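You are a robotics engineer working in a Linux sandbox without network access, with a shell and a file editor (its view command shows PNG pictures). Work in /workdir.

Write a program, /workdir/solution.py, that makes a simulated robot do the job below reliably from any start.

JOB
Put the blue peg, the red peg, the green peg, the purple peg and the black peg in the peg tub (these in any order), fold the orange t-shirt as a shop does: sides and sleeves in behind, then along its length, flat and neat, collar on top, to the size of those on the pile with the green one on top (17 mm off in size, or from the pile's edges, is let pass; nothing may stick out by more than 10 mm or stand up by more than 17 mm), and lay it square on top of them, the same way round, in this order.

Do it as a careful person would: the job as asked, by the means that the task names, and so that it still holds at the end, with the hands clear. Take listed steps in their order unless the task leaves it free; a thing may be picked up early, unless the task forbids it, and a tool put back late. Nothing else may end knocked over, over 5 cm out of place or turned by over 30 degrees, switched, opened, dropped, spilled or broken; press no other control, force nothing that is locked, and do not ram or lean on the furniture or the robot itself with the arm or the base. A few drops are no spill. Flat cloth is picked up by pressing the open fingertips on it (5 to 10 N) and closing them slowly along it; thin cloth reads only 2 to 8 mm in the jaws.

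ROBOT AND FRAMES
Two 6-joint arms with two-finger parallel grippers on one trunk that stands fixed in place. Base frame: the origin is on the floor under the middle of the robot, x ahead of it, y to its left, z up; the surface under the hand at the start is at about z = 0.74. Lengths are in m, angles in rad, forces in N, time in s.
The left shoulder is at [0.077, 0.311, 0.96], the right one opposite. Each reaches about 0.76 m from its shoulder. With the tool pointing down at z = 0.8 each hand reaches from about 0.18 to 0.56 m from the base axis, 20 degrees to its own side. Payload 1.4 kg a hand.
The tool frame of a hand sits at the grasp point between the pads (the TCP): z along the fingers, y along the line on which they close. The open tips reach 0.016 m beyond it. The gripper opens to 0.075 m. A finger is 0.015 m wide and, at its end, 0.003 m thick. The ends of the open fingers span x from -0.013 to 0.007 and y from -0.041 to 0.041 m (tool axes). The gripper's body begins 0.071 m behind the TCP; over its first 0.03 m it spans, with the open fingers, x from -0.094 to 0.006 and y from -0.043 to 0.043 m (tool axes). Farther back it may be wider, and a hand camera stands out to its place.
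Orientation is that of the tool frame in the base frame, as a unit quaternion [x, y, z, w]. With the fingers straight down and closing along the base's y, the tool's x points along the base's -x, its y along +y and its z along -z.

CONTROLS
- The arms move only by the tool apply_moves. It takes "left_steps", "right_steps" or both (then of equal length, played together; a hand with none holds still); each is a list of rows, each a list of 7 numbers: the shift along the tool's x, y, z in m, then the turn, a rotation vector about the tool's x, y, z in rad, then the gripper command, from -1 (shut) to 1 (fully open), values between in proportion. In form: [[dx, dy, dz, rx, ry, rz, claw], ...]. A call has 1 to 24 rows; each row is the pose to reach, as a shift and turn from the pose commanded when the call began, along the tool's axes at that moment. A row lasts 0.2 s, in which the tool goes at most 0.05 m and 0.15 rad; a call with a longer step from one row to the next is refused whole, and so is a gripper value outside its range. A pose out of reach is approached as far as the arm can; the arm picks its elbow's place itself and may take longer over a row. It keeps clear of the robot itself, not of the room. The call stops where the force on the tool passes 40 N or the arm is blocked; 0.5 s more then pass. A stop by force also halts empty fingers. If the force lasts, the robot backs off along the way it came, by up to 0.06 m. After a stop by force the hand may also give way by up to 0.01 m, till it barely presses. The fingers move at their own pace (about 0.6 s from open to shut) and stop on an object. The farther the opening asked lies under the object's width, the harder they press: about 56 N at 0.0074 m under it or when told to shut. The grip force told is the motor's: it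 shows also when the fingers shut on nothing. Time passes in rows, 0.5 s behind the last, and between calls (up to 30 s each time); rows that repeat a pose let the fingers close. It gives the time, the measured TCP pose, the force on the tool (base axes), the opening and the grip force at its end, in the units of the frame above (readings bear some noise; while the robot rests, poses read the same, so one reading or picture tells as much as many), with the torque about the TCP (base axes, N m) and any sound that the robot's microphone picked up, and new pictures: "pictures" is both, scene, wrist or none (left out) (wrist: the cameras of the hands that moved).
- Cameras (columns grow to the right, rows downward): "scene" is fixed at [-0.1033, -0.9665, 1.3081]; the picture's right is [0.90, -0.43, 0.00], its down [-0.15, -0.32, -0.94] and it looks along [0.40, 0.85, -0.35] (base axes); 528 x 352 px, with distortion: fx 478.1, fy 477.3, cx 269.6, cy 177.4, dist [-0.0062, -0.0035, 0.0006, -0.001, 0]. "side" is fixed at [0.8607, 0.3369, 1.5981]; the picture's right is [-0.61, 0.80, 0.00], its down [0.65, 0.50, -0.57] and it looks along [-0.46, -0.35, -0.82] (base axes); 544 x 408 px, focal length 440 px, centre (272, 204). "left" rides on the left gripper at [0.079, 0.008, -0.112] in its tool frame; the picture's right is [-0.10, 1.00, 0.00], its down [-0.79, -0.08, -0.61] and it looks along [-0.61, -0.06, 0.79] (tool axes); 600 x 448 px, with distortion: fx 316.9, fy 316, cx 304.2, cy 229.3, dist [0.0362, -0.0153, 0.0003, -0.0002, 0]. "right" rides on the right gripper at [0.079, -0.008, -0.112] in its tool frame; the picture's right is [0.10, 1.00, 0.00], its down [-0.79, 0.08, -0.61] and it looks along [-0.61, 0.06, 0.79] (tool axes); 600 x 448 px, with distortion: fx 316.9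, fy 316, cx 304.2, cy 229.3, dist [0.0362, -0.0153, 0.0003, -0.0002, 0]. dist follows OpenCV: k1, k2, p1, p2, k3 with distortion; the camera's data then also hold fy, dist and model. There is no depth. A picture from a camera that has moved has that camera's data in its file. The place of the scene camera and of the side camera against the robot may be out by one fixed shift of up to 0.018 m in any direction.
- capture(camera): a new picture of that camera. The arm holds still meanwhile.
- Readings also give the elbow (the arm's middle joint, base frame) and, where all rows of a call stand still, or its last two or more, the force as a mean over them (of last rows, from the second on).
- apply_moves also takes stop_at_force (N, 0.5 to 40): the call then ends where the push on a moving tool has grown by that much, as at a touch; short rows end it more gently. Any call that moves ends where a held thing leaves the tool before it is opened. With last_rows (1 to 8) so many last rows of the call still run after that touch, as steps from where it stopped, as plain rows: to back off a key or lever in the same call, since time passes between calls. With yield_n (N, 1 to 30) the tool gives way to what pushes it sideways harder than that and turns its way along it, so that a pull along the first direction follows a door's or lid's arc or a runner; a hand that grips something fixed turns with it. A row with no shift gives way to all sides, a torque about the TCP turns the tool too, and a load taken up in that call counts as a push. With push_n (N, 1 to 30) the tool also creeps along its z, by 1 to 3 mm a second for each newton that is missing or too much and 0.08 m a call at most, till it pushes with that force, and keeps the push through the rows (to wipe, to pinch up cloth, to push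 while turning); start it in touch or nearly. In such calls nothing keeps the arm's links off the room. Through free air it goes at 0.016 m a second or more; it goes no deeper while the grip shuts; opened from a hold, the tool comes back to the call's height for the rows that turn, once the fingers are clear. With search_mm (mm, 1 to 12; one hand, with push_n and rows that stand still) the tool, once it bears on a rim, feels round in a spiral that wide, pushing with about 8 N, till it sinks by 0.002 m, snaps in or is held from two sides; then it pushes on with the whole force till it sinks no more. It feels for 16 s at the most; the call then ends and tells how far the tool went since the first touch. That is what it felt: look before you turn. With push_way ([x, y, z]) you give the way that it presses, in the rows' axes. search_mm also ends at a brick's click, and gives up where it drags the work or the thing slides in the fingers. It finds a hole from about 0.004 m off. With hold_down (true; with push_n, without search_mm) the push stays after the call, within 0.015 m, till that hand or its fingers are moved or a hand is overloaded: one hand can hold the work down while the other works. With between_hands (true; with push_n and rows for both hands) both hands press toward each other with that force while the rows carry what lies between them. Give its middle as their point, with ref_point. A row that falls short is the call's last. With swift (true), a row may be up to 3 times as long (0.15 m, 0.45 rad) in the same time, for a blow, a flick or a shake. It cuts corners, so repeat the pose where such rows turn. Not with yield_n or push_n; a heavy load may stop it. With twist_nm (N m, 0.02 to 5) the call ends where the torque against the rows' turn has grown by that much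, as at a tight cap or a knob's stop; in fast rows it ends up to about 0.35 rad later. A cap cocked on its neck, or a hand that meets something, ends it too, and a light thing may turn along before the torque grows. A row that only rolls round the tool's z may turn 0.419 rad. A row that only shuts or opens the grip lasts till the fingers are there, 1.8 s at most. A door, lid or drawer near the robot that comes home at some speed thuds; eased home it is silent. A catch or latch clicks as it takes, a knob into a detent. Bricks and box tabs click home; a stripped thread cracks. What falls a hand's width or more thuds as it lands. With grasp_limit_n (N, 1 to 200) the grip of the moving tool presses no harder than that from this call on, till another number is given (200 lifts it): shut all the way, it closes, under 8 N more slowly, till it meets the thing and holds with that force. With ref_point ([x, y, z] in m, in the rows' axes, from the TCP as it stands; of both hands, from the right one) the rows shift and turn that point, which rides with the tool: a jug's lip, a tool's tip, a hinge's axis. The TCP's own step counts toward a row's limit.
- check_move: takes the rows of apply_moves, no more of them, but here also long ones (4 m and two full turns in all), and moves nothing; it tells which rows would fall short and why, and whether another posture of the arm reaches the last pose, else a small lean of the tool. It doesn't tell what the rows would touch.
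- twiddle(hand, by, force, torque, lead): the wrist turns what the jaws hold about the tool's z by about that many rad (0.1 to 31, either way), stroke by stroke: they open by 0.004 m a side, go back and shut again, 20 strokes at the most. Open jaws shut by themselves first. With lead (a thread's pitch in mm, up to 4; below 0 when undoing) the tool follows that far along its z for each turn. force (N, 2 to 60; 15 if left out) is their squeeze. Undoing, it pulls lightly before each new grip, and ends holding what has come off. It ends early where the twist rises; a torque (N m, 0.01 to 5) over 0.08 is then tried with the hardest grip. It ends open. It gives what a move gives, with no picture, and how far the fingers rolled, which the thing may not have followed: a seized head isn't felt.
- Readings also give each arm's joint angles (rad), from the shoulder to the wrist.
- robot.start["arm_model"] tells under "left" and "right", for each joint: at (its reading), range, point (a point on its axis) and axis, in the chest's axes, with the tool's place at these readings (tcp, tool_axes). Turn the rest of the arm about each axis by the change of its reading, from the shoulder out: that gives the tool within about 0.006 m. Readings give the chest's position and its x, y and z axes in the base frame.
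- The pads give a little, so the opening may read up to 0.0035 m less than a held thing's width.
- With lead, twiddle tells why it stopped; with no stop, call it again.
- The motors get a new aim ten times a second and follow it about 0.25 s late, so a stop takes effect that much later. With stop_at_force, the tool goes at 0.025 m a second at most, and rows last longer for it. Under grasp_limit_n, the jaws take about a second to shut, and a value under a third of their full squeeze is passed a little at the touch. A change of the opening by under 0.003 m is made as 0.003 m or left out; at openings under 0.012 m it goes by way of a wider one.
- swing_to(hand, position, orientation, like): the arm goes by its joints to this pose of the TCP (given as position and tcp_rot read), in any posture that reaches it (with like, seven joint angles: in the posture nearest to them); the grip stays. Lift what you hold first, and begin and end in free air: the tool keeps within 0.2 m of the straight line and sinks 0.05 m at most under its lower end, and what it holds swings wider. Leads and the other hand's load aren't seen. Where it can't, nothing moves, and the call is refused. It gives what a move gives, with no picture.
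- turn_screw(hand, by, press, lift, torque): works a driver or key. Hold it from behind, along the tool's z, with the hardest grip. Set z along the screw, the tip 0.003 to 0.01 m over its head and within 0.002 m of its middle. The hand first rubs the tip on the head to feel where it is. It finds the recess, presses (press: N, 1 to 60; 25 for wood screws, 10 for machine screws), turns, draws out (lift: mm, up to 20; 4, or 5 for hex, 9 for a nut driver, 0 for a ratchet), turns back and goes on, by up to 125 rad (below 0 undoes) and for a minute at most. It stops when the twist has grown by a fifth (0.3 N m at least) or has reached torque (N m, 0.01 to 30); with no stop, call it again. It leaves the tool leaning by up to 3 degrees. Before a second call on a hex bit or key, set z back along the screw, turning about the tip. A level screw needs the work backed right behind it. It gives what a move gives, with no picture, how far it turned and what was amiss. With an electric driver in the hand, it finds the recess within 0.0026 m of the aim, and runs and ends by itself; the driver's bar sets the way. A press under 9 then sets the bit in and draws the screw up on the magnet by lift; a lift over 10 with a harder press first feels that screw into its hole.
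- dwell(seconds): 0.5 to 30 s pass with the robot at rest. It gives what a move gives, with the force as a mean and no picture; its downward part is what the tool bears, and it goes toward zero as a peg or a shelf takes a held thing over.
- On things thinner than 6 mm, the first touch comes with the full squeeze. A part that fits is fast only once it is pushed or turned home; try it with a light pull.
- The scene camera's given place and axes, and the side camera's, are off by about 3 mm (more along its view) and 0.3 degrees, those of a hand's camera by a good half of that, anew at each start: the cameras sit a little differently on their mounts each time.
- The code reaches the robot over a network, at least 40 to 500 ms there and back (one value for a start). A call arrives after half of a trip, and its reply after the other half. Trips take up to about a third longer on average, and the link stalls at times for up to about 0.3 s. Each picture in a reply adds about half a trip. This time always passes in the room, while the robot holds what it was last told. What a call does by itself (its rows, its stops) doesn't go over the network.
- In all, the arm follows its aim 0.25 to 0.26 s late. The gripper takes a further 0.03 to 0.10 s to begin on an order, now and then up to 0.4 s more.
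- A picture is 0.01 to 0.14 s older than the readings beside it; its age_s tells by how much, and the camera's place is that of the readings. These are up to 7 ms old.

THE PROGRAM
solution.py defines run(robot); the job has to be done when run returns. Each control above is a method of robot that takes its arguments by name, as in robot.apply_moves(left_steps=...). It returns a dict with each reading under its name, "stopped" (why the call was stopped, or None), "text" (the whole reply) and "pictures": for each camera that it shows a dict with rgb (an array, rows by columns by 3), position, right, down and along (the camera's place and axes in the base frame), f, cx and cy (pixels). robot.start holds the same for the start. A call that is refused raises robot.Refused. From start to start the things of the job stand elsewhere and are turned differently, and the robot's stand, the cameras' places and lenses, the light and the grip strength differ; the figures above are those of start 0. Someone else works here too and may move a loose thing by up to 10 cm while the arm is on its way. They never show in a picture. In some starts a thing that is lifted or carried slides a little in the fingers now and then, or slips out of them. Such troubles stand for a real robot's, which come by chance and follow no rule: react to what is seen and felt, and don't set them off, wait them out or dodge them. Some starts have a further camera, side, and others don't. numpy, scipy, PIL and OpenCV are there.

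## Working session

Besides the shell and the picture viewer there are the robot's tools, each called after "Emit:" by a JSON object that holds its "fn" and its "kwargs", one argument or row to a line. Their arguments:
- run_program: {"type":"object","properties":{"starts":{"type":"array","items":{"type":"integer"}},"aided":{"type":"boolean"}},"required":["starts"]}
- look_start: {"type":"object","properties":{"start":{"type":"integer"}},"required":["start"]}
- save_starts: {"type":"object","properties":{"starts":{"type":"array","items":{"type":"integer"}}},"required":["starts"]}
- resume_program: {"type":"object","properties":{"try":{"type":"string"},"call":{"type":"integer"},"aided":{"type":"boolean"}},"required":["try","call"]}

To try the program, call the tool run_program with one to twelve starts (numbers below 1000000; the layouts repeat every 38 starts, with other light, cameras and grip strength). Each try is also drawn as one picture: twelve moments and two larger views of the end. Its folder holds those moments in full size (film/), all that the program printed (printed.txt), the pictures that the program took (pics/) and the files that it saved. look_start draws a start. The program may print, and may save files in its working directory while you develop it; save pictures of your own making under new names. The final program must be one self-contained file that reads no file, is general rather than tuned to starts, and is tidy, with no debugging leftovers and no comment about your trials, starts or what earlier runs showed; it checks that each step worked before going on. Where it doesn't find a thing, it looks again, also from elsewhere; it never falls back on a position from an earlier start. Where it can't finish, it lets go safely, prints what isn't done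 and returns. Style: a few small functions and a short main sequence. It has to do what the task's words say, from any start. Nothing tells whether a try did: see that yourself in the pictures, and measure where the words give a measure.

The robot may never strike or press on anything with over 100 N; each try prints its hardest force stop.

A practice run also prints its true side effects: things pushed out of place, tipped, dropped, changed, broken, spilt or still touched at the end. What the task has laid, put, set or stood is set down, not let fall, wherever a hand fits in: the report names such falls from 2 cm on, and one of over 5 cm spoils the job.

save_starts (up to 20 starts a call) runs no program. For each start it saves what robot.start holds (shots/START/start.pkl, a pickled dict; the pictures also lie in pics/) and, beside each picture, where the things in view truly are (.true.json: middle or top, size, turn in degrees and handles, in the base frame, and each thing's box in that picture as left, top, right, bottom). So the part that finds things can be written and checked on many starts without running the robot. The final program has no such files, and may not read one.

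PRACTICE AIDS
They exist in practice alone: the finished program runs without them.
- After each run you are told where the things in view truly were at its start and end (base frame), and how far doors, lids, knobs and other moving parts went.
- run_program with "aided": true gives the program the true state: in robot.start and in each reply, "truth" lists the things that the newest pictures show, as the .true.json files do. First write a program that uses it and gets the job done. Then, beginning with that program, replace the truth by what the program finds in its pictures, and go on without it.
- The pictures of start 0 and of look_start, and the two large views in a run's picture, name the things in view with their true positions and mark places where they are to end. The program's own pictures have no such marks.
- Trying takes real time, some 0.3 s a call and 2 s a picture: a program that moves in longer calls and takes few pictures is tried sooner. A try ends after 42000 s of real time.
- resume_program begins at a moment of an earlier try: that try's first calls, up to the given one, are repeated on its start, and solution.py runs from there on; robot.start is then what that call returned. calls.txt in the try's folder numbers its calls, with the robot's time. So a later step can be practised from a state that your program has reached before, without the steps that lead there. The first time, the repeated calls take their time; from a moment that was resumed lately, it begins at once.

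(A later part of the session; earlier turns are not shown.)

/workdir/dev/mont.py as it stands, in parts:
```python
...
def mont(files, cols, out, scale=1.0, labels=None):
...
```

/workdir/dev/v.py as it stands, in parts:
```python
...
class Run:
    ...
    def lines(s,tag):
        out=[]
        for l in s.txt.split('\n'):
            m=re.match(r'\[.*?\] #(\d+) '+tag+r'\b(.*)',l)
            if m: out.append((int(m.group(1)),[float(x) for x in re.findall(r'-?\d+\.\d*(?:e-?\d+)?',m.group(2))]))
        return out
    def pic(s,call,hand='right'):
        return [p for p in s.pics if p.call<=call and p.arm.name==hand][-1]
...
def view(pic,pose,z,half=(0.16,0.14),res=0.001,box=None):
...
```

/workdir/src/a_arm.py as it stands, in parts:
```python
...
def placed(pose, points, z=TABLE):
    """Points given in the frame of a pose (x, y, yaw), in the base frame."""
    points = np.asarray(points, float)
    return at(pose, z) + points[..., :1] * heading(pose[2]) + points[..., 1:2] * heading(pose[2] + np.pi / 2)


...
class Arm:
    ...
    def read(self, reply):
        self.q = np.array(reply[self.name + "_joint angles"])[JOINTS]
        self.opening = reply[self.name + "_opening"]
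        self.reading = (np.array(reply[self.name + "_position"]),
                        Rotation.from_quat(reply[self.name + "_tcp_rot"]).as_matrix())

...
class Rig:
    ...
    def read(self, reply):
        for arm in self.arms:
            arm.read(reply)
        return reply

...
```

```bash
cd /workdir; for r in 39 65 59 38 62; do echo "== $r"; grep -E "corner|RETRY|shut|strip|edge off| shirt " runs/016_start$r/dev.txt | cut -c14-150 | awk '/saved strip/{exit} {print}'; done; cat > dev/v5.py <<'EOF'
exec(open('/workdir/dev/v.py').read())
F=[];L=[]
for d in sys.argv[1:]:
    r=Run(d); S=r.lines('shirt')
    for c,v in r.lines('corner'):
        if v[0]<0.07: continue
        sh=np.array([x for k,x in S if k<c][-1][:3]); side=-1 if ('#%d corner -1'%c) in r.txt else 1
        p=np.r_[placed(sh,(0.3,0.19*side))[:2],sh[2]]
        im=view(r.pic(c),p,0.742,half=(0.13,0.13)); F.append(im); L.append('%s #%d %d %.3f %.3f'%(r.name[4:],c,side,v[-2],v[-1]))
mont(F[:30],6,'/workdir/dev/a.png',1,L)
EOF
python3 dev/v5.py 016_start39 016_start65 016_start59 016_start73 016_start72 016_start71 016_start55 016_start49 016_start48 016_start63
```

```text
== 39
#130 shirt [ 0.231  -0.1533  0.0297] [-0.0031  0.0011  0.0031] top 0.749
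#147 shirt [ 0.26   -0.1954  0.0359] [ 0.009  -0.0121  0.0063] top 0.763
#149 corner -1 [0.    0.166] line 0.089 off [ 0.0079 -0.0075]
#154 shut err [-0.4 -0.7  2.4] tilt 5 Fz 9.7 open 0.0038 grip 11.1
#158 corner -1 [0.3444 0.2615] line 0.097 off [-0.0682  0.0125]
#164 shut err [-7.5 -6.1 -2.4] tilt 4 Fz 5.3 open 0.0027 grip 7.1
#171 shirt [ 0.2671 -0.2059  0.0766] [ 0.0071 -0.0105  0.0406] top 0.782
#171 right edge off [-0.0329 -0.0073]
#173 corner 1 [0.    0.166] line 0.104 off [-0.0004 -0.0055]
#179 shut err [-0.5  9.6  4.3] tilt 2 Fz 6.7 open 0.0027 grip 12.8
#183 corner 1 [0.3444 0.2615] line 0.1017 off [ 0.0038 -0.0029]
#189 shut err [ 1.6 12.1  5.3] tilt 42 Fz 7.6 open 0.0027 grip 12.7
#196 shirt [ 0.265  -0.2361  0.1859] [-0.0021 -0.0302  0.1094] top 0.775
#198 corner 1 [0.    0.166] line 0.104 off [ 0.0022 -0.0062]
#204 shut err [0.5 1.4 5.5] tilt 4 Fz 7.6 open 0.0046 grip 12.7
#211 shirt [ 0.2625 -0.2494  0.2234] [-0.0025 -0.0132  0.0375] top 0.778
== 65
#114 shirt [ 0.1769 -0.2042  0.0107] [-0.0019 -0.001   0.0094] top 0.748
#129 shirt [ 0.2696 -0.1993 -0.0018] [ 0.0027  0.0048 -0.0125] top 0.748
#131 corner -1 [0.    0.166] line 0.089 off [0.0088 0.0019]
#137 shut err [ 3.6 -2.1  4.3] tilt 4 Fz 8.8 open 0.0036 grip 13.1
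#141 corner -1 [0.3444 0.2615] line 0.097 off [-0.0427  0.0118]
#146 shut err [-6.8 -8.8  0.5] tilt 5 Fz 6.7 open 0.001 grip 57.0
#147 RETRY the shirt could not be pinched
#152 shirt [ 0.2587 -0.1868 -0.0487] [-0.0109  0.0125 -0.0469] top 0.764
#154 corner -1 [0.3444 0.2615] line 0.097 off [0.0073 0.0015]
#159 shut err [ 4.6 -8.9  1.3] tilt 12 Fz 4.7 open 0.0026 grip 9.2
#166 shirt [ 0.2589 -0.188  -0.0518] [ 0.0003 -0.0011 -0.0031] top 0.765
#166 right edge off [ 0.0035 -0.005 ]
#168 corner 1 [0.    0.166] line 0.0867 off [ 0.0043 -0.0035]
#174 shut err [3.5 8.5 4.2] tilt 2 Fz 7.7 open 0.0032 grip 9.5
#178 corner 1 [0.3444 0.2615] line 0.1002 off [-0.0403  0.0008]
#181 shut err [ 2.5 11.1  5.9] tilt 36 Fz 5.1 open 0.0021 grip 38.0
#188 shirt [ 0.2443 -0.2101  0.0325] [-0.0147 -0.0221  0.0844] top 0.772
== 59
#139 shirt [ 0.2034 -0.1284  0.0374] [-0.0019  0.0009  0.0016] top 0.748
#154 shirt [ 0.2875 -0.242   0.0311] [-0.0059  0.0065 -0.0062] top 0.748
#156 corner -1 [0.    0.166] line 0.089 off [0.006  0.0007]
#160 shut err [-2.9  2.2 -0.3] tilt 4 Fz 5.9 open 0.0033 grip 10.3
#164 corner -1 [0.3444 0.2615] line 0.097 off [-0.0196  0.0077]
#170 shut err [-1.5 -4.9 -1.6] tilt 15 Fz 5.5 open 0.002 grip 56.6
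#177 shirt [ 0.2831 -0.242   0.0124] [-0.0044  0.     -0.0188] top 0.769
#177 right edge off [-0.012  -0.0152]
#179 corner 1 [0.    0.166] line 0.0968 off [ 0.0006 -0.0031]
#183 shut err [-0.3  5.1 -0.2] tilt 3 Fz 6.2 open 0.0036 grip 10.9
#187 corner 1 [0.3444 0.2615] line 0.1069 off [-0.0045  0.0158]
#193 shut err [-3.9  9.3  0.8] tilt 31 Fz 5.7 open 0.0017 grip 57.1
#200 shirt [ 0.2716 -0.2455  0.0483] [-0.0115 -0.0035  0.0359] top 0.776
#202 corner 1 [0.3007 0.1065] line 0.1057 off [ 0.0524 -0.0445]
#208 shut err [-3.3  2.9 -0.9] tilt 11 Fz 4.1 open 0.003 grip 57.6
#214 shirt [ 0.2773 -0.2424  0.0452] [ 0.0057  0.0031 -0.0031] top 0.774
#216 corner 1 [0.2901 0.1107] line 0.1053 off [ 0.0578 -0.038 ]
#222 shut err [-3.7  4.1 -1.2] tilt 11 Fz 5.8 open 0.0046 grip 9.9
#228 shirt [ 0.2771 -0.2408  0.0499] [-0.0002  0.0016  0.0047] top 0.773
#230 corner 1 [0.3006 0.1072] line 0.1057 off [ 0.0589 -0.0363]
#236 shut err [-2.5  2.8 -1.1] tilt 11 Fz 3.5 open 0.0043 grip 7.0
#242 shirt [ 0.2789 -0.2376  0.053 ] [0.0018 0.0032 0.0031] top 0.773
#244 corner 1 [0.2972 0.1077] line 0.1055 off [ 0.065  -0.0218]
#250 shut err [-1.1  4.2  0. ] tilt 11 Fz 3.8 open 0.0033 grip 57.0
#256 shirt [ 0.2831 -0.2309  0.0405] [ 0.0042  0.0067 -0.0125] top 0.772
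#258 corner 1 [0.3738 0.1296] line 0.1069 off [ 0.0669 -0.0116]
#264 shut err [-0.3  4.9  0.2] tilt 31 Fz 5.9 open 0.003 grip 56.9
#271 shirt [ 0.2819 -0.2307  0.0389] [-0.0012  0.0003 -0.0016] top 0.773
#273 corner 1 [0.2832 0.1062] line 0.1051 off [ 0.0493 -0.0478]
#279 shut err [-6.7  0.7 -0.9] tilt 10 Fz 6.7 open 0.004 grip 17.7
#286 shirt [ 0.2741 -0.2394  0.0827] [-0.0078 -0.0088  0.0438] top 0.772
led("a side of the shirt would not stay folded in")
iled: a side of the shirt would not stay folded in
== 38
#121 shirt [ 0.332  -0.2776  0.0068] [ 0.0025 -0.0017  0.0125] top 0.748
#137 shirt [ 0.3033 -0.2777 -0.0166] [-0.0087  0.0099 -0.0234] top 0.747
#139 corner -1 [0.    0.166] line 0.089 off [ 0.0141 -0.0108]
#145 shut err [ 1.8 -1.1  1.2] tilt 4 Fz 5.9 open 0.0025 grip 56.3
#149 corner -1 [0.3444 0.2615] line 0.097 off [-0.0217  0.0045]
#155 shut err [  4.5 -11.3   5.1] tilt 26 Fz 5.3 open 0.0027 grip 6.3
#162 shirt [ 0.2965 -0.2738 -0.051 ] [-0.0067  0.0039 -0.0344] top 0.764
#162 right edge off [ 0.0099 -0.0003]
#164 corner 1 [0.    0.166] line 0.0826 off [ 0.0048 -0.0024]
#170 shut err [4.7 6.6 1.5] tilt 3 Fz 5.1 open 0.0037 grip 5.9
#174 corner 1 [0.3444 0.2615] line 0.0972 off [-0.033  -0.0111]
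#180 shut err [-2.2  7.   5.2] tilt 25 Fz 6.8 open 0.0021 grip 7.3
#187 shirt [ 0.2856 -0.2794 -0.0182] [-0.0109 -0.0057  0.0328] top 0.776
#189 corner 1 [0.2936 0.0962] line 0.0951 off [ 0.0474 -0.05  ]
#195 shut err [5.8 5.4 2.7] tilt 12 Fz 8.3 open 0.0043 grip 12.5
#202 shirt [ 0.2877 -0.2779 -0.0307] [ 0.002   0.0015 -0.0125] top 0.776
#204 corner 1 [0.2634 0.09  ] line 0.0937 off [ 0.0266 -0.0583]
#210 shut err [-5.7  4.1  2.6] tilt 6 Fz 6.8 open 0.0046 grip 10.5
#217 shirt [ 0.2855 -0.2791 -0.0166] [-0.0021 -0.0012  0.0141] top 0.777
== 62
#139 shirt [ 0.3757 -0.2485  0.0561] [ 0.0001 -0.0016  0.0094] top 0.752
#155 shirt [ 0.3155 -0.2626  0.028 ] [-0.0002  0.0159 -0.0281] top 0.751
#157 corner -1 [0.    0.166] line 0.089 off [ 0.0107 -0.0124]
#162 shut err [ 7.5 -1.5  0.6] tilt 5 Fz 3.7 open 0.0034 grip 10.5
#166 corner -1 [0.3444 0.2615] line 0.097 off [-0.0175  0.0059]
#172 shut err [  3.4 -10.5   6.1] tilt 31 Fz 6.7 open 0.0025 grip 13.6
#179 shirt [ 0.3067 -0.2654  0.0186] [-0.0088 -0.0028 -0.0094] top 0.764
#179 right edge off [ 0.0092 -0.0005]
#181 corner 1 [0.    0.166] line 0.083 off [ 0.0065 -0.0015]
#187 shut err [3.3 7.7 1.3] tilt 2 Fz 4.0 open 0.0036 grip 6.3
#191 corner 1 [0.3444 0.2615] line 0.0973 off [-0.0266 -0.0122]
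#197 shut err [ 3.3 10.9  7. ] tilt 32 Fz 6.5 open 0.0027 grip 9.0
#204 shirt [ 0.2995 -0.2658  0.0358] [-0.0072 -0.0004  0.0172] top 0.770
#206 corner 1 [0.2924 0.0958] line 0.0952 off [ 0.0479 -0.0498]
#212 shut err [0.9 5.2 5.4] tilt 16 Fz 5.6 open 0.0043 grip 21.1
#219 shirt [ 0.2965 -0.268   0.0452] [-0.003  -0.0022  0.0094] top 0.767
```

View /workdir/dev/a.png

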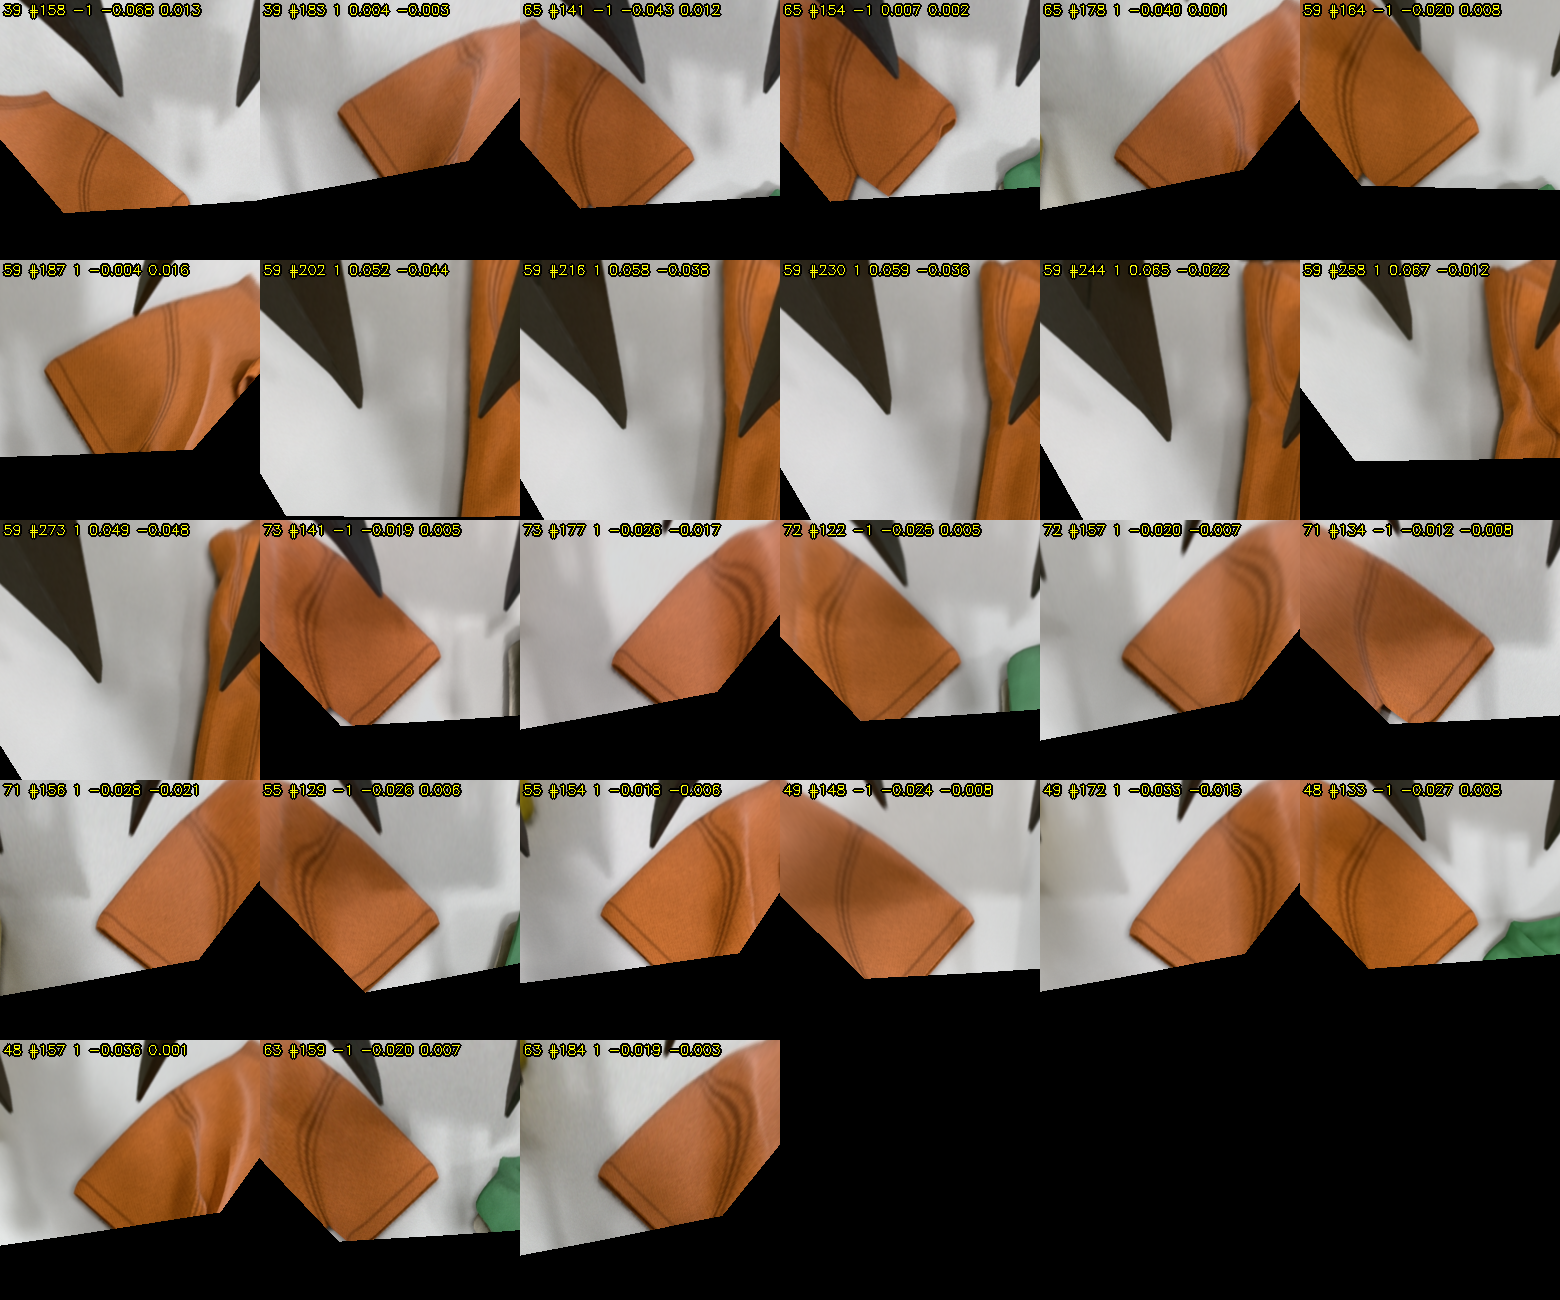

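```bash
cd /workdir; cat > dev/v6.py <<'EOF'
exec(open('/workdir/dev/v.py').read())
F=[];L=[]
for d,c in (('016_start59',200),('016_start38',187),('016_start62',204)):
    r=Run(d)
    for p in [p for p in r.pics if p.call<=c and p.arm.name=='right'][-2:]:
        im=(p.colour[...,::-1]*215).clip(0,255).astype(np.uint8)
        for x,y in p.cloth: im[int(np.clip(y,0,447)),int(np.clip(x,0,599))]=(255,0,0)
        F.append(im); L.append(d)
mont(F,2,'/workdir/dev/a.png',1,L)
EOF
python3 dev/v6.py
```

```text
(no output)
```

View /workdir/dev/a.png

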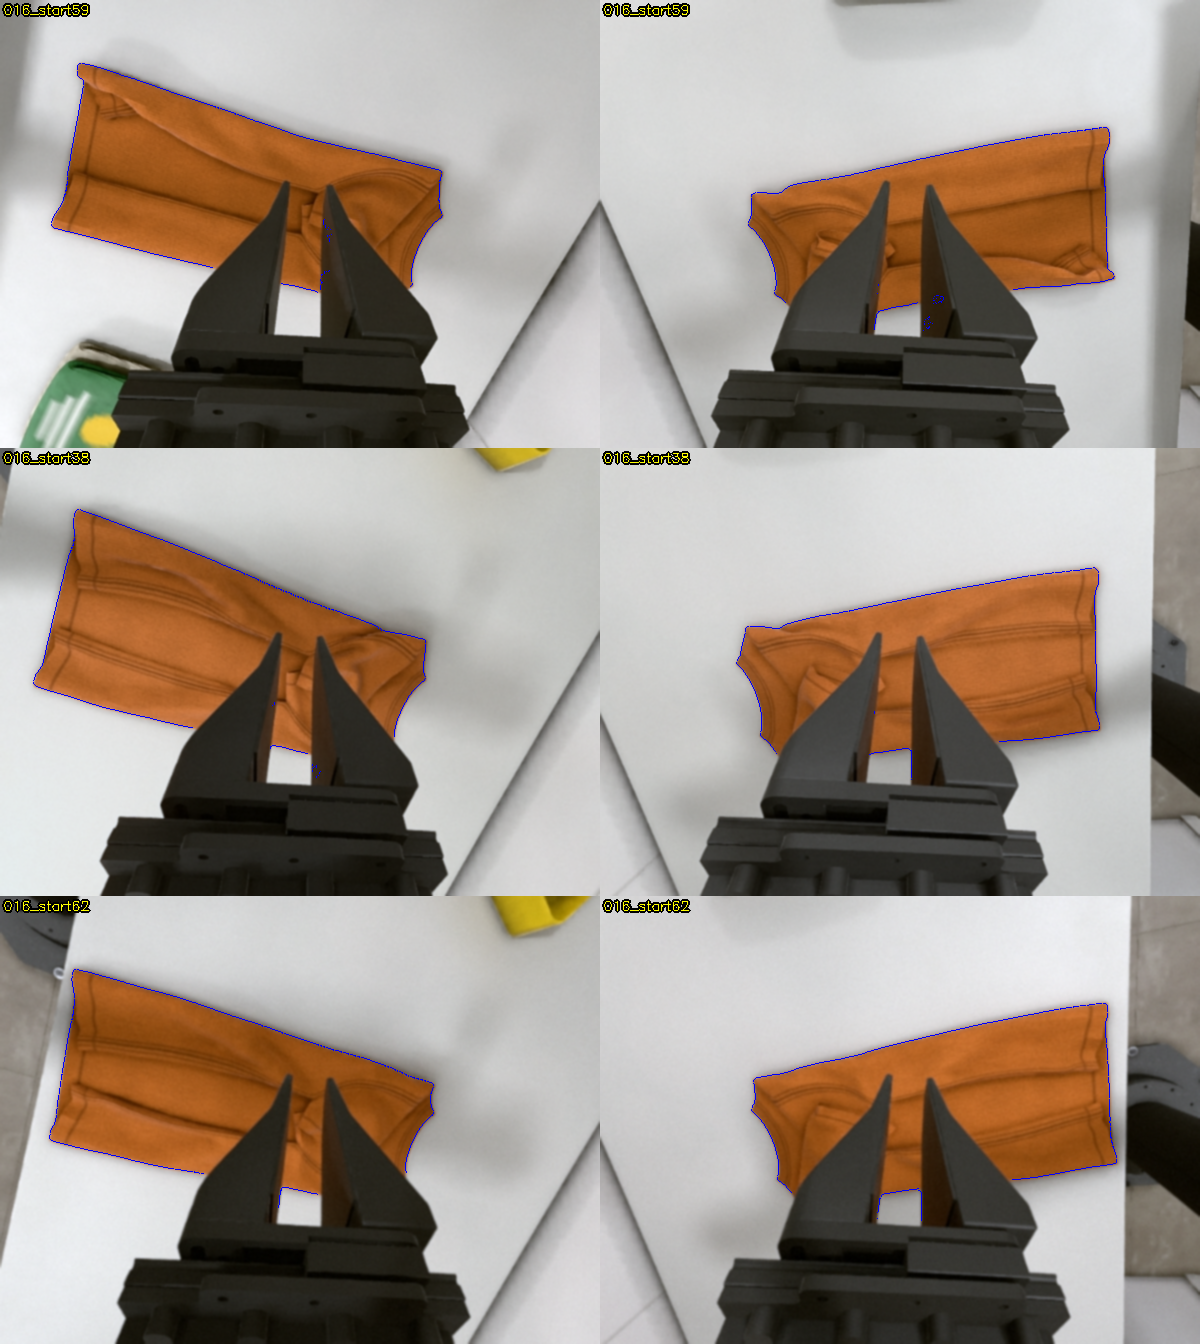

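```bash
cd /workdir; for r in 73 62 63 38 55 71; do echo "== $r"; awk '/pegs done/{exit} {print}' runs/016_start$r/dev.txt | grep -E "grip|down|STOP|FAIL|SHORT| (blue|red|green|purple|black) " | cut -c14-135; done
```

```text
== 73
{'hem_line': 0.089, 'tip_line': 0.097, 'high': 0.27, 'lend': 0.405, 'side_gap': 0.034, 'hem_gap': 0.034, 'fold_gap': 0.038
#34 black [0.5359 0.1557 2.6335] [0.5379 0.1539 2.6407]
#38 grip err [0.8 0.9 0.6] tilt 40 Fz 1.4 open 0.0204 grip 51.1
#41 tub [0.7071 0.166  0.1213] [0.7028 0.1641 0.117 ] err [ 2.9 -3.7  3.9] tilt 22 Fz -2.9 open 0.0204 grip 51.1
#44 down [0.7161 0.1437 0.7523] err [ 7.3 -1.8  9. ] tilt 47 Fz 0.9 open 0.0204 grip 50.3
#47 red [0.3489 0.2061 3.0186] [0.3453 0.205  3.0304]
STOPPED 50 stopped in row 5 (left hand): the force on the tool passed its limit at 40 N (the readings
#52 grip err [ 0.4 -0.2  0.3] tilt 41 Fz 0.4 open 0.0356 grip 0.1
#55 tub [0.7028 0.1641 0.117 ] [0.7038 0.1613 0.114 ] err [ 0.9 -0.7  0.8] tilt 21 Fz -3.0 open 0.0196 grip 50.8
#60 down [0.7019 0.1751 0.757 ] err [ 5.7 -4.2  8.7] tilt 42 Fz 0.2 open 0.0196 grip 50.7
#69 green [0.5128 0.0698 2.4319] [0.5091 0.0641 2.3634]
#72 grip err [ 1.9 -0.5  2. ] tilt 41 Fz 2.7 open 0.0204 grip 51.3
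#75 tub [0.7038 0.1613 0.114 ] None err [ 3.5 -2.2  4.7] tilt 22 Fz -3.1 open 0.0204 grip 51.1
#82 down [0.7195 0.1471 0.7673] err [ 0.3 -0.2  4.8] tilt 45 Fz 2.1 open 0.0204 grip 51.4
#85 blue [0.3884 0.3098 2.109 ] [0.3848 0.3055 2.0919]
#88 grip err [-4.2 -2.7 -2.8] tilt 41 Fz 5.6 open 0.0216 grip 50.6
#91 tub [0.7089 0.1647 0.1306] [0.7021 0.1614 0.118 ] err [ 1.  -3.9  2.4] tilt 22 Fz -3.1 open 0.0216 grip 50.5
#94 down [0.7001 0.1763 0.764 ] err [ 6.8 -4.2 16.1] tilt 42 Fz 4.6 open 0.0216 grip 51.0
#104 purple [0.5529 0.2924 3.1123] [0.5584 0.2895 3.1576]
#108 grip err [0.  0.7 1. ] tilt 40 Fz 1.3 open 0.02 grip 51.1
#111 tub [0.7021 0.1614 0.118 ] [0.7034 0.1567 0.111 ] err [4.2 0.3 4.7] tilt 22 Fz -1.3 open 0.02 grip 51.2
#116 down [0.7034 0.1567 0.779 ] err [ 6.7 -1.3 11.9] tilt 42 Fz 1.3 open 0.02 grip 50.9
== 62
{'hem_line': 0.089, 'tip_line': 0.097, 'high': 0.27, 'lend': 0.405, 'side_gap': 0.034, 'hem_gap': 0.034, 'fold_gap': 0.038
#34 black [0.447  0.0912 2.9725] [0.4454 0.094  3.0158]
#37 grip err [ 3.1 -2.1  2.3] tilt 41 Fz 2.0 open 0.021 grip 59.0
#40 tub [0.7186 0.1237 2.6986] [0.7099 0.122  2.6829] err [4.8 3.9 4.4] tilt 25 Fz -2.7 open 0.021 grip 58.7
#45 down [0.7041 0.1016 0.7683] err [1.3 1.5 0.1] tilt 45 Fz 0.9 open 0.021 grip 58.5
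#48 purple [0.4161 0.1946 3.0479] [0.4111 0.1989 3.0534]
#53 grip err [3.1 0.2 3.1] tilt 41 Fz 7.2 open 0.0211 grip 58.4
#56 tub [0.7099 0.122  2.6829] [0.7163 0.1223 2.686 ] err [-1.  -0.2  2.7] tilt 21 Fz -2.2 open 0.0211 grip 59.3
#59 down [0.7282 0.1398 0.7683] err [-2.6 -0.2  0.8] tilt 45 Fz 1.3 open 0.0211 grip 59.2
#62 green [ 0.4207 -0.007   0.1712] [ 0.419  -0.005   0.2111]
#65 grip err [0.8 0.4 0.5] tilt 41 Fz 1.5 open 0.0207 grip 58.8
#68 tub [0.7163 0.1223 2.686 ] [0.7101 0.116  2.6696] err [4.  5.1 5. ] tilt 25 Fz -2.3 open 0.0207 grip 58.8
#73 down [0.707  0.0997 0.7673] err [11.8 -3.3 22.5] tilt 48 Fz 1.3 open 0.0206 grip 59.0
#76 tub [0.7101 0.116  2.6696] [0.7132 0.1224 2.6899] err [ 3.1 -6.4 -4.9] tilt 24 Fz 2.3 open 0.0206 grip 58.7
#80 down [0.7112 0.1151 0.7673] err [-3.6  1.7  1. ] tilt 44 Fz 1.5 open 0.0206 grip 58.9
#83 red [0.3692 0.1453 3.121 ] [0.3641 0.1474 3.1428]
STOPPED 88 stopped in row 5 (left hand): the force on the tool passed its limit at 40 N (the readings
#90 grip err [-0.3 -0.7  0. ] tilt 39 Fz -0.4 open 0.0393 grip 0.0
#95 red [0.3656 0.1421 3.101 ] [0.3656 0.1429 3.0871]
#99 grip err [-4.9  2.3 -1.1] tilt 19 Fz 7.4 open 0.0204 grip 58.8
#102 tub [0.7132 0.1224 2.6899] [0.7113 0.1215 2.6841] err [1.7 2.4 3.9] tilt 24 Fz -2.5 open 0.0204 grip 59.5
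#106 down [0.722  0.1341 0.7801] err [0.8 1.8 9. ] tilt 46 Fz 0.0 open 0.0204 grip 58.8
#114 blue [0.4327 0.2705 2.7747] [0.4253 0.27   2.7934]
#119 grip err [-1.1 -1.2  2.3] tilt 40 Fz 4.0 open 0.0204 grip 59.4
#122 tub [0.7113 0.1215 2.6841] [0.7087 0.1234 2.6896] err [ 3.  -5.7  1.8] tilt 25 Fz -2.0 open 0.0204 grip 58.8
#126 down [0.7087 0.1234 0.7823] err [ 1.3 -1.6 17.8] tilt 46 Fz 2.0 open 0.0204 grip 59.5
== 63
{'hem_line': 0.089, 'tip_line': 0.097, 'high': 0.27, 'lend': 0.405, 'side_gap': 0.034, 'hem_gap': 0.034, 'fold_gap': 0.038
#34 black [0.3938 0.09   0.5393] [0.394  0.0889 0.5369]
#39 grip err [-1.3  1.9  0.9] tilt 35 Fz 5.9 open 0.0203 grip 52.6
#42 tub [0.6648 0.1762 2.6685] [0.6627 0.1709 2.6502] err [4.4 5.7 4.9] tilt 19 Fz -1.7 open 0.0203 grip 53.4
#46 down [0.6552 0.1591 0.749 ] err [ 2.1 -0.1  0.1] tilt 35 Fz 3.5 open 0.0203 grip 52.9
#49 green [0.414  0.0279 3.0964] [0.4158 0.0255 3.0863]
#54 grip err [-0.5  0.5  1.6] tilt 35 Fz 3.9 open 0.0204 grip 54.6
#57 tub [0.6627 0.1709 2.6502] [0.6622 0.1703 2.6492] err [5.9 4.2 7.2] tilt 20 Fz -1.5 open 0.0204 grip 52.1
#59 down [0.674  0.1807 0.749 ] err [1.  1.2 2.3] tilt 35 Fz 1.5 open 0.0204 grip 52.6
#62 red [0.3447 0.196  3.1517] [0.3406 0.1948 3.1358]
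STOPPED 66 stopped in row 4 (left hand): the force on the tool passed its limit at 40 N (the readings
#68 grip err [0. 0. 0.] tilt 33 Fz 3.4 open 0.0459 grip 0.0
#71 tub [0.6622 0.1703 2.6492] [0.6626 0.1729 2.6603] err [2.9 2.  1.8] tilt 19 Fz -1.8 open 0.0193 grip 52.8
#75 down [0.6547 0.1602 0.764 ] err [0.2 0.5 0.3] tilt 35 Fz 1.4 open 0.0193 grip 52.5
#83 blue [0.3954 0.292  1.1453] [0.3935 0.2951 1.0888]
#87 grip err [-5.   1.1 -0.5] tilt 35 Fz 8.7 open 0.0203 grip 53.4
#90 tub [0.6626 0.1729 2.6603] None err [ 3.4 -2.2  5.5] tilt 19 Fz -2.1 open 0.0201 grip 53.0
#97 down [0.6751 0.1887 0.764 ] err [-1.7  0.2  1.4] tilt 35 Fz 1.8 open 0.0201 grip 52.8
#107 purple [0.4874 0.3042 1.4463] [0.4895 0.302  1.454 ]
#111 grip err [ 2.5  0.4 -0.3] tilt 35 Fz 3.5 open 0.0203 grip 52.9
#114 tub [0.6652 0.1754 2.6837] [0.6629 0.1692 2.6518] err [-2.6  1.3  3.7] tilt 17 Fz -2.7 open 0.0203 grip 53.2
#118 down [0.6629 0.1692 0.779 ] err [-1.5 -0.   2.3] tilt 35 Fz 3.0 open 0.0203 grip 52.6
== 38
{'hem_line': 0.089, 'tip_line': 0.097, 'high': 0.27, 'lend': 0.405, 'side_gap': 0.034, 'hem_gap': 0.034, 'fold_gap': 0.038
#33 purple [0.5246 0.1484 2.3548] [0.5261 0.1444 2.34  ]
#36 grip err [-0.5  0.1 -2.7] tilt 36 Fz 3.4 open 0.0208 grip 56.2
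#39 tub [0.6553 0.1    2.9807] [0.6543 0.0991 2.9877] err [ 1.4 -0.5  4.3] tilt 19 Fz -2.8 open 0.0208 grip 55.6
#44 down [0.6565 0.0836 0.749 ] err [-3.3  1.  12.3] tilt 35 Fz 1.0 open 0.0208 grip 56.3
#47 black [0.4138 0.0814 0.9291] [0.4178 0.0815 0.9229]
#50 grip err [-4.8  2.8 -0.6] tilt 35 Fz 6.0 open 0.0203 grip 56.4
#53 tub [0.6543 0.0991 2.9877] [0.6571 0.0997 2.9885] err [3.2 1.4 5. ] tilt 18 Fz -2.8 open 0.0203 grip 56.3
#58 down [0.6638 0.1139 0.749 ] err [ 6.3 -2.1 15.4] tilt 37 Fz 1.0 open 0.0203 grip 56.5
#61 red [ 0.4259 -0.0215  0.48  ] [ 0.431  -0.026   0.3982]
#66 grip err [ 0.1 -0.5  1.4] tilt 35 Fz 4.8 open 0.0203 grip 55.7
#69 tub [0.6571 0.0997 2.9885] [0.656  0.0974 2.9797] err [2.6 2.1 2. ] tilt 18 Fz -3.0 open 0.0203 grip 56.1
#72 down [0.6511 0.0832 0.764 ] err [ 3.2 -2.8  9.2] tilt 37 Fz 2.0 open 0.0203 grip 55.4
#75 blue [0.3444 0.1908 0.1287] [0.3437 0.1891 0.1415]
#80 grip err [-1.4  2.5  0.7] tilt 35 Fz 7.1 open 0.0201 grip 55.9
#83 tub [0.656  0.0974 2.9797] [0.6548 0.0999 2.9861] err [ 5.2 -1.2  3.6] tilt 19 Fz -3.0 open 0.0201 grip 55.9
#88 down [0.6571 0.1148 0.764 ] err [-4.7 -0.5  0.2] tilt 34 Fz 1.7 open 0.0201 grip 55.7
#95 green [ 0.2998 -0.0093 -0.0182] [ 0.2966 -0.0143  3.1457]
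SHORT 99  row 2 (row 2: the arm would meet the robot's body; short by 0.006 m and 0.0 rad)
#100 grip err [ 0.6 -0.   0.7] tilt 10 Fz -0.4 open 0.0457 grip 0.1
#103 tub [0.6548 0.0999 2.9861] [0.6539 0.0967 2.976 ] err [7.3 3.5 4.2] tilt 19 Fz -1.3 open 0.0203 grip 55.9
#108 down [0.6539 0.0967 0.7951] err [ 0.8 -0.2 20.6] tilt 36 Fz 0.4 open 0.0203 grip 56.5
== 55
{'hem_line': 0.089, 'tip_line': 0.097, 'high': 0.27, 'lend': 0.405, 'side_gap': 0.034, 'hem_gap': 0.034, 'fold_gap': 0.045
#35 purple [0.5587 0.1091 1.1814] [0.5573 0.1127 1.2332]
#39 grip err [-1.7 -1.1  0.4] tilt 41 Fz 3.2 open 0.0218 grip 50.4
#42 tub [0.7014 0.0463 0.3715] [0.7018 0.0452 1.9576] err [ -3.8   1.2 -10.1] tilt 22 Fz 2.0 open 0.0218 grip 49.5
#46 down [0.7047 0.0242 0.7888] err [-2.5 -1.1 -4.1] tilt 55 Fz 1.1 open 0.0218 grip 49.3
#49 black [0.4759 0.0398 0.213 ] [0.4745 0.04   0.2184]
#53 grip err [-1.2  2.4  2.1] tilt 40 Fz 4.1 open 0.0205 grip 50.2
#56 tub [0.7018 0.0452 1.9576] [0.699  0.0482 1.9561] err [6.3 1.4 5.5] tilt 25 Fz -3.9 open 0.0205 grip 50.4
#61 down [0.7154 0.0616 0.7856] err [-3.5  2.1  0.8] tilt 49 Fz 1.3 open 0.0205 grip 49.5
#64 blue [0.4061 0.1177 0.3726] [0.3997 0.1173 0.3725]
#67 grip err [-0.3  4.1  1.6] tilt 42 Fz 9.5 open 0.0205 grip 50.0
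#70 tub [0.699  0.0482 1.9561] [0.6985 0.049  1.964 ] err [3.9 2.9 4. ] tilt 24 Fz -3.1 open 0.0205 grip 49.9
#75 down [0.7093 0.0315 0.7818] err [-3.9  0.5 -2.8] tilt 54 Fz 1.4 open 0.0205 grip 49.9
#78 green [ 0.398  -0.034   0.2467] [ 0.397  -0.0363  0.2719]
#81 grip err [-0.9  5.9  1. ] tilt 41 Fz 7.8 open 0.0205 grip 49.7
#84 tub [0.6985 0.049  1.964 ] [0.6972 0.0466 1.9557] err [6.4 4.5 3.1] tilt 24 Fz -2.7 open 0.0205 grip 50.1
#88 down [0.717  0.052  0.7818] err [-4.7  1.7 -6.2] tilt 54 Fz 1.6 open 0.0205 grip 50.0
#91 red [0.3559 0.045  0.5508] [0.3512 0.045  0.5666]
#95 grip err [-1.2  1.7  2.3] tilt 41 Fz 7.7 open 0.0215 grip 50.0
#98 tub [0.6972 0.0466 1.9557] [0.6976 0.0503 1.9545] err [2.6 4.2 3. ] tilt 24 Fz -2.5 open 0.0215 grip 49.9
#102 down [0.6976 0.0503 0.7823] err [2.8 0.7 8.3] tilt 46 Fz 0.3 open 0.0215 grip 50.1
== 71
{'hem_line': 0.089, 'tip_line': 0.097, 'high': 0.27, 'lend': 0.405, 'side_gap': 0.034, 'hem_gap': 0.034, 'fold_gap': 0.038
#34 black [ 0.4122 -0.0254  0.202 ] [ 0.415  -0.0283  0.2113]
#37 grip err [-3.4  4.3 -0.2] tilt 25 Fz 6.1 open 0.0215 grip 50.0
#40 tub [0.5512 0.04   3.0601] [0.5508 0.0378 3.0651] err [-0.2  2.3 -8.8] tilt 13 Fz -2.1 open 0.0215 grip 49.9
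#44 down [0.5465 0.0245 0.749 ] err [-4.   1.2 -0.6] tilt 24 Fz 5.9 open 0.0215 grip 50.1
#47 red [0.3117 0.0654 0.3662] [0.3084 0.0649 0.3794]
#50 grip err [-4.2  5.1 -0.2] tilt 20 Fz 8.9 open 0.0202 grip 49.9
#53 tub [0.5508 0.0378 3.0651] [0.5522 0.0397 3.0555] err [2.5 1.7 1.6] tilt 15 Fz -1.8 open 0.0202 grip 49.6
#57 down [0.5514 0.0596 0.7523] err [-5.3  2.9 -2.5] tilt 24 Fz 5.0 open 0.0202 grip 50.2
#60 green [ 0.3684 -0.1229  0.1037] [ 0.3694 -0.1277  0.0903]
#64 grip err [-2.7  2.3 -0.6] tilt 25 Fz 6.8 open 0.0216 grip 49.9
#67 tub [0.5522 0.0397 3.0555] [0.5517 0.0378 3.0563] err [ 1.1  2.6 -7.1] tilt 14 Fz 1.5 open 0.0216 grip 49.9
#71 down [0.5446 0.0246 0.764 ] err [-2.5  1.7  0.6] tilt 24 Fz 3.3 open 0.0216 grip 50.2
#74 blue [0.3266 0.1577 0.0705] [0.3223 0.1546 0.068 ]
#78 grip err [-6.4  4.2 -0.2] tilt 24 Fz 13.3 open 0.0198 grip 49.6
#81 tub [0.5517 0.0378 3.0563] None err [ 1.5 -0.6  0.5] tilt 15 Fz -1.7 open 0.0198 grip 50.0
#90 down [0.5668 0.0449 0.764 ] err [ 6.6 -2.8 14.1] tilt 27 Fz 6.0 open 0.0198 grip 50.2
#95 purple [0.4645 0.13   1.9113] [0.43   0.1618 1.8971]
#97 purple [0.43   0.1618 1.8971] [0.4294 0.1621 1.9004]
#101 grip err [-5.1  2.8 -1.8] tilt 25 Fz 6.5 open 0.0216 grip 49.9
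#104 tub [0.5509 0.04   3.062 ] [0.5558 0.0358 3.0636] err [ 0.5 -1.7  2.1] tilt 15 Fz -1.8 open 0.0216 grip 49.7
#108 down [0.5579 0.0507 0.764 ] err [-1.9  0.6  4.1] tilt 25 Fz 5.4 open 0.0216 grip 50.1
PEGS FAILED a peg is out of reach
```

```bash
cd /workdir; cat > dev/h2.py <<'EOF'
exec(open('/workdir/dev/v.py').read())
for d,c in (('016_start73',50),('016_start62',88),('016_start63',66),('016_start39',235)):
    r=Run(d); name,kw,rep=r.log[c-1]; h='left' if c<200 else 'right'
    print(d,len(kw[h+'_steps']),rep['stopped']); print(rep['text'][:700])
    for k in (c-2,c-1):
        rep=r.log[k][2]; 
        if h+'_position' in rep: print(rep[h+'_position'],rep[h+'_contact_force'],rep[h+'_wrist_torque'],np.degrees(rep[h+'_joint angles']).round(), rep[h+'_elbow'])
    print(np.array(kw[h+'_steps']).round(3))
EOF
python3 dev/h2.py 2>&1 | cut -c1-420
```

```text
016_start73 8 stopped in row 5 (left hand): the force on the tool passed its limit at 40 N (the readings are from after the stop); the commanded pose is now the measured one
t: 91.9
left_position: [0.3283, 0.2087, 0.7573]
left_tcp_rot: [0.028, 0.936, -0.017, 0.351]
left_contact_force: [-0.7, -1.0, -0.7]
left_mean force: [-8.67, 0.8, 20.58]
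left_wrist_torque: [0.03, -0.02, 0.02]
left_opening: 0.0356
left_gripper_force: 0.1
left_joint angles: [0.415, 0.298, 0.0, 2.82, -0.665, 1.789, 0.276]
left_elbow: [0.1491, 0.2609, 1.2121]
right_position: [0.2725, -0.418, 1.0143]
right_tcp_rot: [0.003, 0.999, -0.01, 0.034]
right_contact_force: [-0.6, -0.5, 0.0]
right_mean force: [0.41, -0.1, 0.37]
right_wrist_torque: [-0.01, -0.01, 0.01]
right_opening: 0.075
right_gripper_force: 0.0
right_joint angles: [-0.438, -0.017, 0.0, 1.698, 1.393, 1.56, -0.431]
right_elbow: [0.074, -0.30
[0.3358, 0.2037, 0.7819] [0.5, 0.3, -1.7] [0.02, 0.08, -0.08] [ 24.   9.   0. 159. -28. 102.  16.] [0.1169, 0.2749, 1.221]
[0.3283, 0.2087, 0.7573] [-0.7, -1.0, -0.7] [0.03, -0.02, 0.02] [ 24.  17.   0. 162. -38. 103.  16.] [0.1491, 0.2609, 1.2121]
[[ 0.031  0.008  0.006 -0.019  0.064  0.015  0.227]
 [ 0.041  0.01   0.009 -0.022  0.075  0.017  0.227]
 [ 0.047  0.01   0.014 -0.022  0.075  0.017  0.227]
 [ 0.047  0.01   0.014 -0.022  0.075  0.017  0.227]
 [ 0.047  0.01   0.014 -0.022  0.075  0.017 -1.   ]
 [ 0.047  0.01   0.014 -0.022  0.075  0.017 -1.   ]
 [ 0.047  0.01   0.014 -0.022  0.075  0.017 -1.   ]
 [ 0.047  0.01   0.014 -0.022  0.075  0.017 -1.   ]]
016_start62 8 stopped in row 5 (left hand): the force on the tool passed its limit at 40 N (the readings are from after the stop); the commanded pose is now the measured one
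t: 161.5
left_position: [0.3473, 0.1429, 0.756]
left_tcp_rot: [0.032, 0.941, -0.003, 0.337]
left_contact_force: [0.6, -1.4, -0.1]
left_mean force: [-10.3, 1.57, 20.83]
left_wrist_torque: [-0.04, -0.03, -0.01]
left_opening: 0.0393
left_gripper_force: 0.1
left_joint angles: [0.623, 0.393, 0.0, 2.569, -0.421, 1.925, 0.443]
left_elbow: [0.158, 0.2289, 1.2041]
right_position: [0.2726, -0.4172, 1.0151]
right_tcp_rot: [0.012, 0.999, 0.025, 0.029]
right_contact_force: [0.4, -0.7, -0.1]
right_mean force: [0.63, -0.16, 0.2]
right_wrist_torque: [0.03, -0.01, 0.06]
right_opening: 0.075
right_gripper_force: 0.0
right_joint angles: [-0.473, 0.019, 0.0, 1.66, 1.433, 1.499, -0.45]
right_elbow: [0.0819, -0.3
[0.3485, 0.1456, 0.775] [-0.9, -0.3, -2.2] [-0.11, -0.04, 0.02] [ 36.  18.   0. 146. -18. 111.  26.] [0.1409, 0.2419, 1.2119]
[0.3473, 0.1429, 0.756] [0.6, -1.4, -0.1] [-0.04, -0.03, -0.01] [ 36.  23.   0. 147. -24. 110.  25.] [0.158, 0.2289, 1.2041]
[[ 0.017  0.002  0.013 -0.006  0.013  0.005  0.227]
 [ 0.026  0.004  0.019 -0.01   0.021  0.009  0.227]
 [ 0.033  0.005  0.024 -0.011  0.025  0.011  0.227]
 [ 0.033  0.005  0.024 -0.011  0.025  0.011  0.227]
 [ 0.033  0.005  0.024 -0.011  0.025  0.011 -1.   ]
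 [ 0.033  0.005  0.024 -0.011  0.025  0.011 -1.   ]
 [ 0.033  0.005  0.024 -0.011  0.025  0.011 -1.   ]
 [ 0.033  0.005  0.024 -0.011  0.025  0.011 -1.   ]]
016_start63 8 stopped in row 4 (left hand): the force on the tool passed its limit at 40 N (the readings are from after the stop); the commanded pose is now the measured one
t: 126.2
left_position: [0.3217, 0.203, 0.7512]
left_tcp_rot: [0.034, 0.963, 0.014, 0.267]
left_contact_force: [-3.2, 1.2, 5.6]
left_wrist_torque: [-0.17, -0.04, -0.1]
left_opening: 0.0459
left_gripper_force: 0.1
left_joint angles: [0.443, 0.304, 0.0, 2.66, -0.316, 1.801, 0.314]
left_elbow: [0.149, 0.2581, 1.212]
right_position: [0.2721, -0.4182, 1.0151]
right_tcp_rot: [-0.01, 0.999, -0.02, 0.04]
right_contact_force: [0.8, -0.2, -0.5]
right_wrist_torque: [0.0, 0.01, 0.0]
right_opening: 0.075
right_gripper_force: 0.0
right_joint angles: [-0.429, -0.037, 0.0, 1.714, 1.377, 1.573, -0.449]
right_elbow: [0.069, -0.304, 1.224]
left joints allow a turn about the tool's z of: [2.443, -1.745]
chest p
[0.331, 0.199, 0.774] [-0.4, 0.2, -2.8] [-0.02, -0.02, -0.06] [ 25.  12.   0. 151. -14. 103.  18.] [0.1269, 0.2681, 1.218]
[0.3217, 0.203, 0.7512] [-3.2, 1.2, 5.6] [-0.17, -0.04, -0.1] [ 25.  17.   0. 152. -18. 103.  18.] [0.149, 0.2581, 1.212]
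[[ 0.02   0.003  0.013 -0.008  0.025  0.006  0.227]
 [ 0.029  0.005  0.019 -0.011  0.034  0.009  0.227]
 [ 0.034  0.005  0.025 -0.011  0.034  0.009  0.227]
 [ 0.034  0.005  0.025 -0.011  0.034  0.009  0.227]
 [ 0.034  0.005  0.025 -0.011  0.034  0.009 -1.   ]
 [ 0.034  0.005  0.025 -0.011  0.034  0.009 -1.   ]
 [ 0.034  0.005  0.025 -0.011  0.034  0.009 -1.   ]
 [ 0.034  0.005  0.025 -0.011  0.034  0.009 -1.   ]]
016_start39 7 stopped in row 2 (right hand): the force on the tool passed its limit at 40 N (the readings are from after the stop); the commanded pose is now the measured one
t: 420.6
left_position: [0.2888, -0.1134, 0.7529]
left_tcp_rot: [0.656, 0.73, -0.113, 0.158]
left_contact_force: [-1.0, 0.6, 2.5]
left_wrist_torque: [-0.03, -0.01, -0.01]
left_opening: 0.0236
left_gripper_force: 1.1
left_joint angles: [1.061, 0.834, 0.0, 1.59, 0.34, 1.461, -0.382]
left_elbow: [0.165, 0.1121, 1.137]
right_position: [0.3031, -0.2447, 0.7545]
right_tcp_rot: [0.757, -0.617, -0.145, -0.157]
right_contact_force: [-0.3, -0.5, 4.3]
right_wrist_torque: [-0.03, -0.14, -0.04]
right_opening: 0.0289
right_gripper_force: 0.1
right_joint angles: [0.105, 0.321, 0.0, 2.494, 0.307, 1.141, -1.663]
right_elbow: [0.163, -0.2891, 1.2109]
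left joints allow a turn about the tool's z of: [1.571, -2.
[0.3031, -0.2447, 0.7545] [-0.3, -0.5, 4.3] [-0.03, -0.14, -0.04] [  6.  18.   0. 143.  18.  65. -95.] [0.163, -0.2891, 1.2109]
[[-0.001 -0.014 -0.004  0.011  0.001 -0.005 -0.233]
 [-0.001 -0.012 -0.005 -0.005 -0.002  0.002 -0.373]
 [-0.001 -0.014 -0.004 -0.007 -0.     0.003 -0.513]
 [-0.001 -0.017 -0.005 -0.005 -0.002  0.002 -0.653]
 [-0.    -0.021 -0.004 -0.007 -0.     0.003 -1.   ]
 [-0.001 -0.022 -0.005 -0.005 -0.002  0.002 -1.   ]
 [-0.    -0.021 -0.004 -0.007 -0.     0.003 -1.   ]]
```

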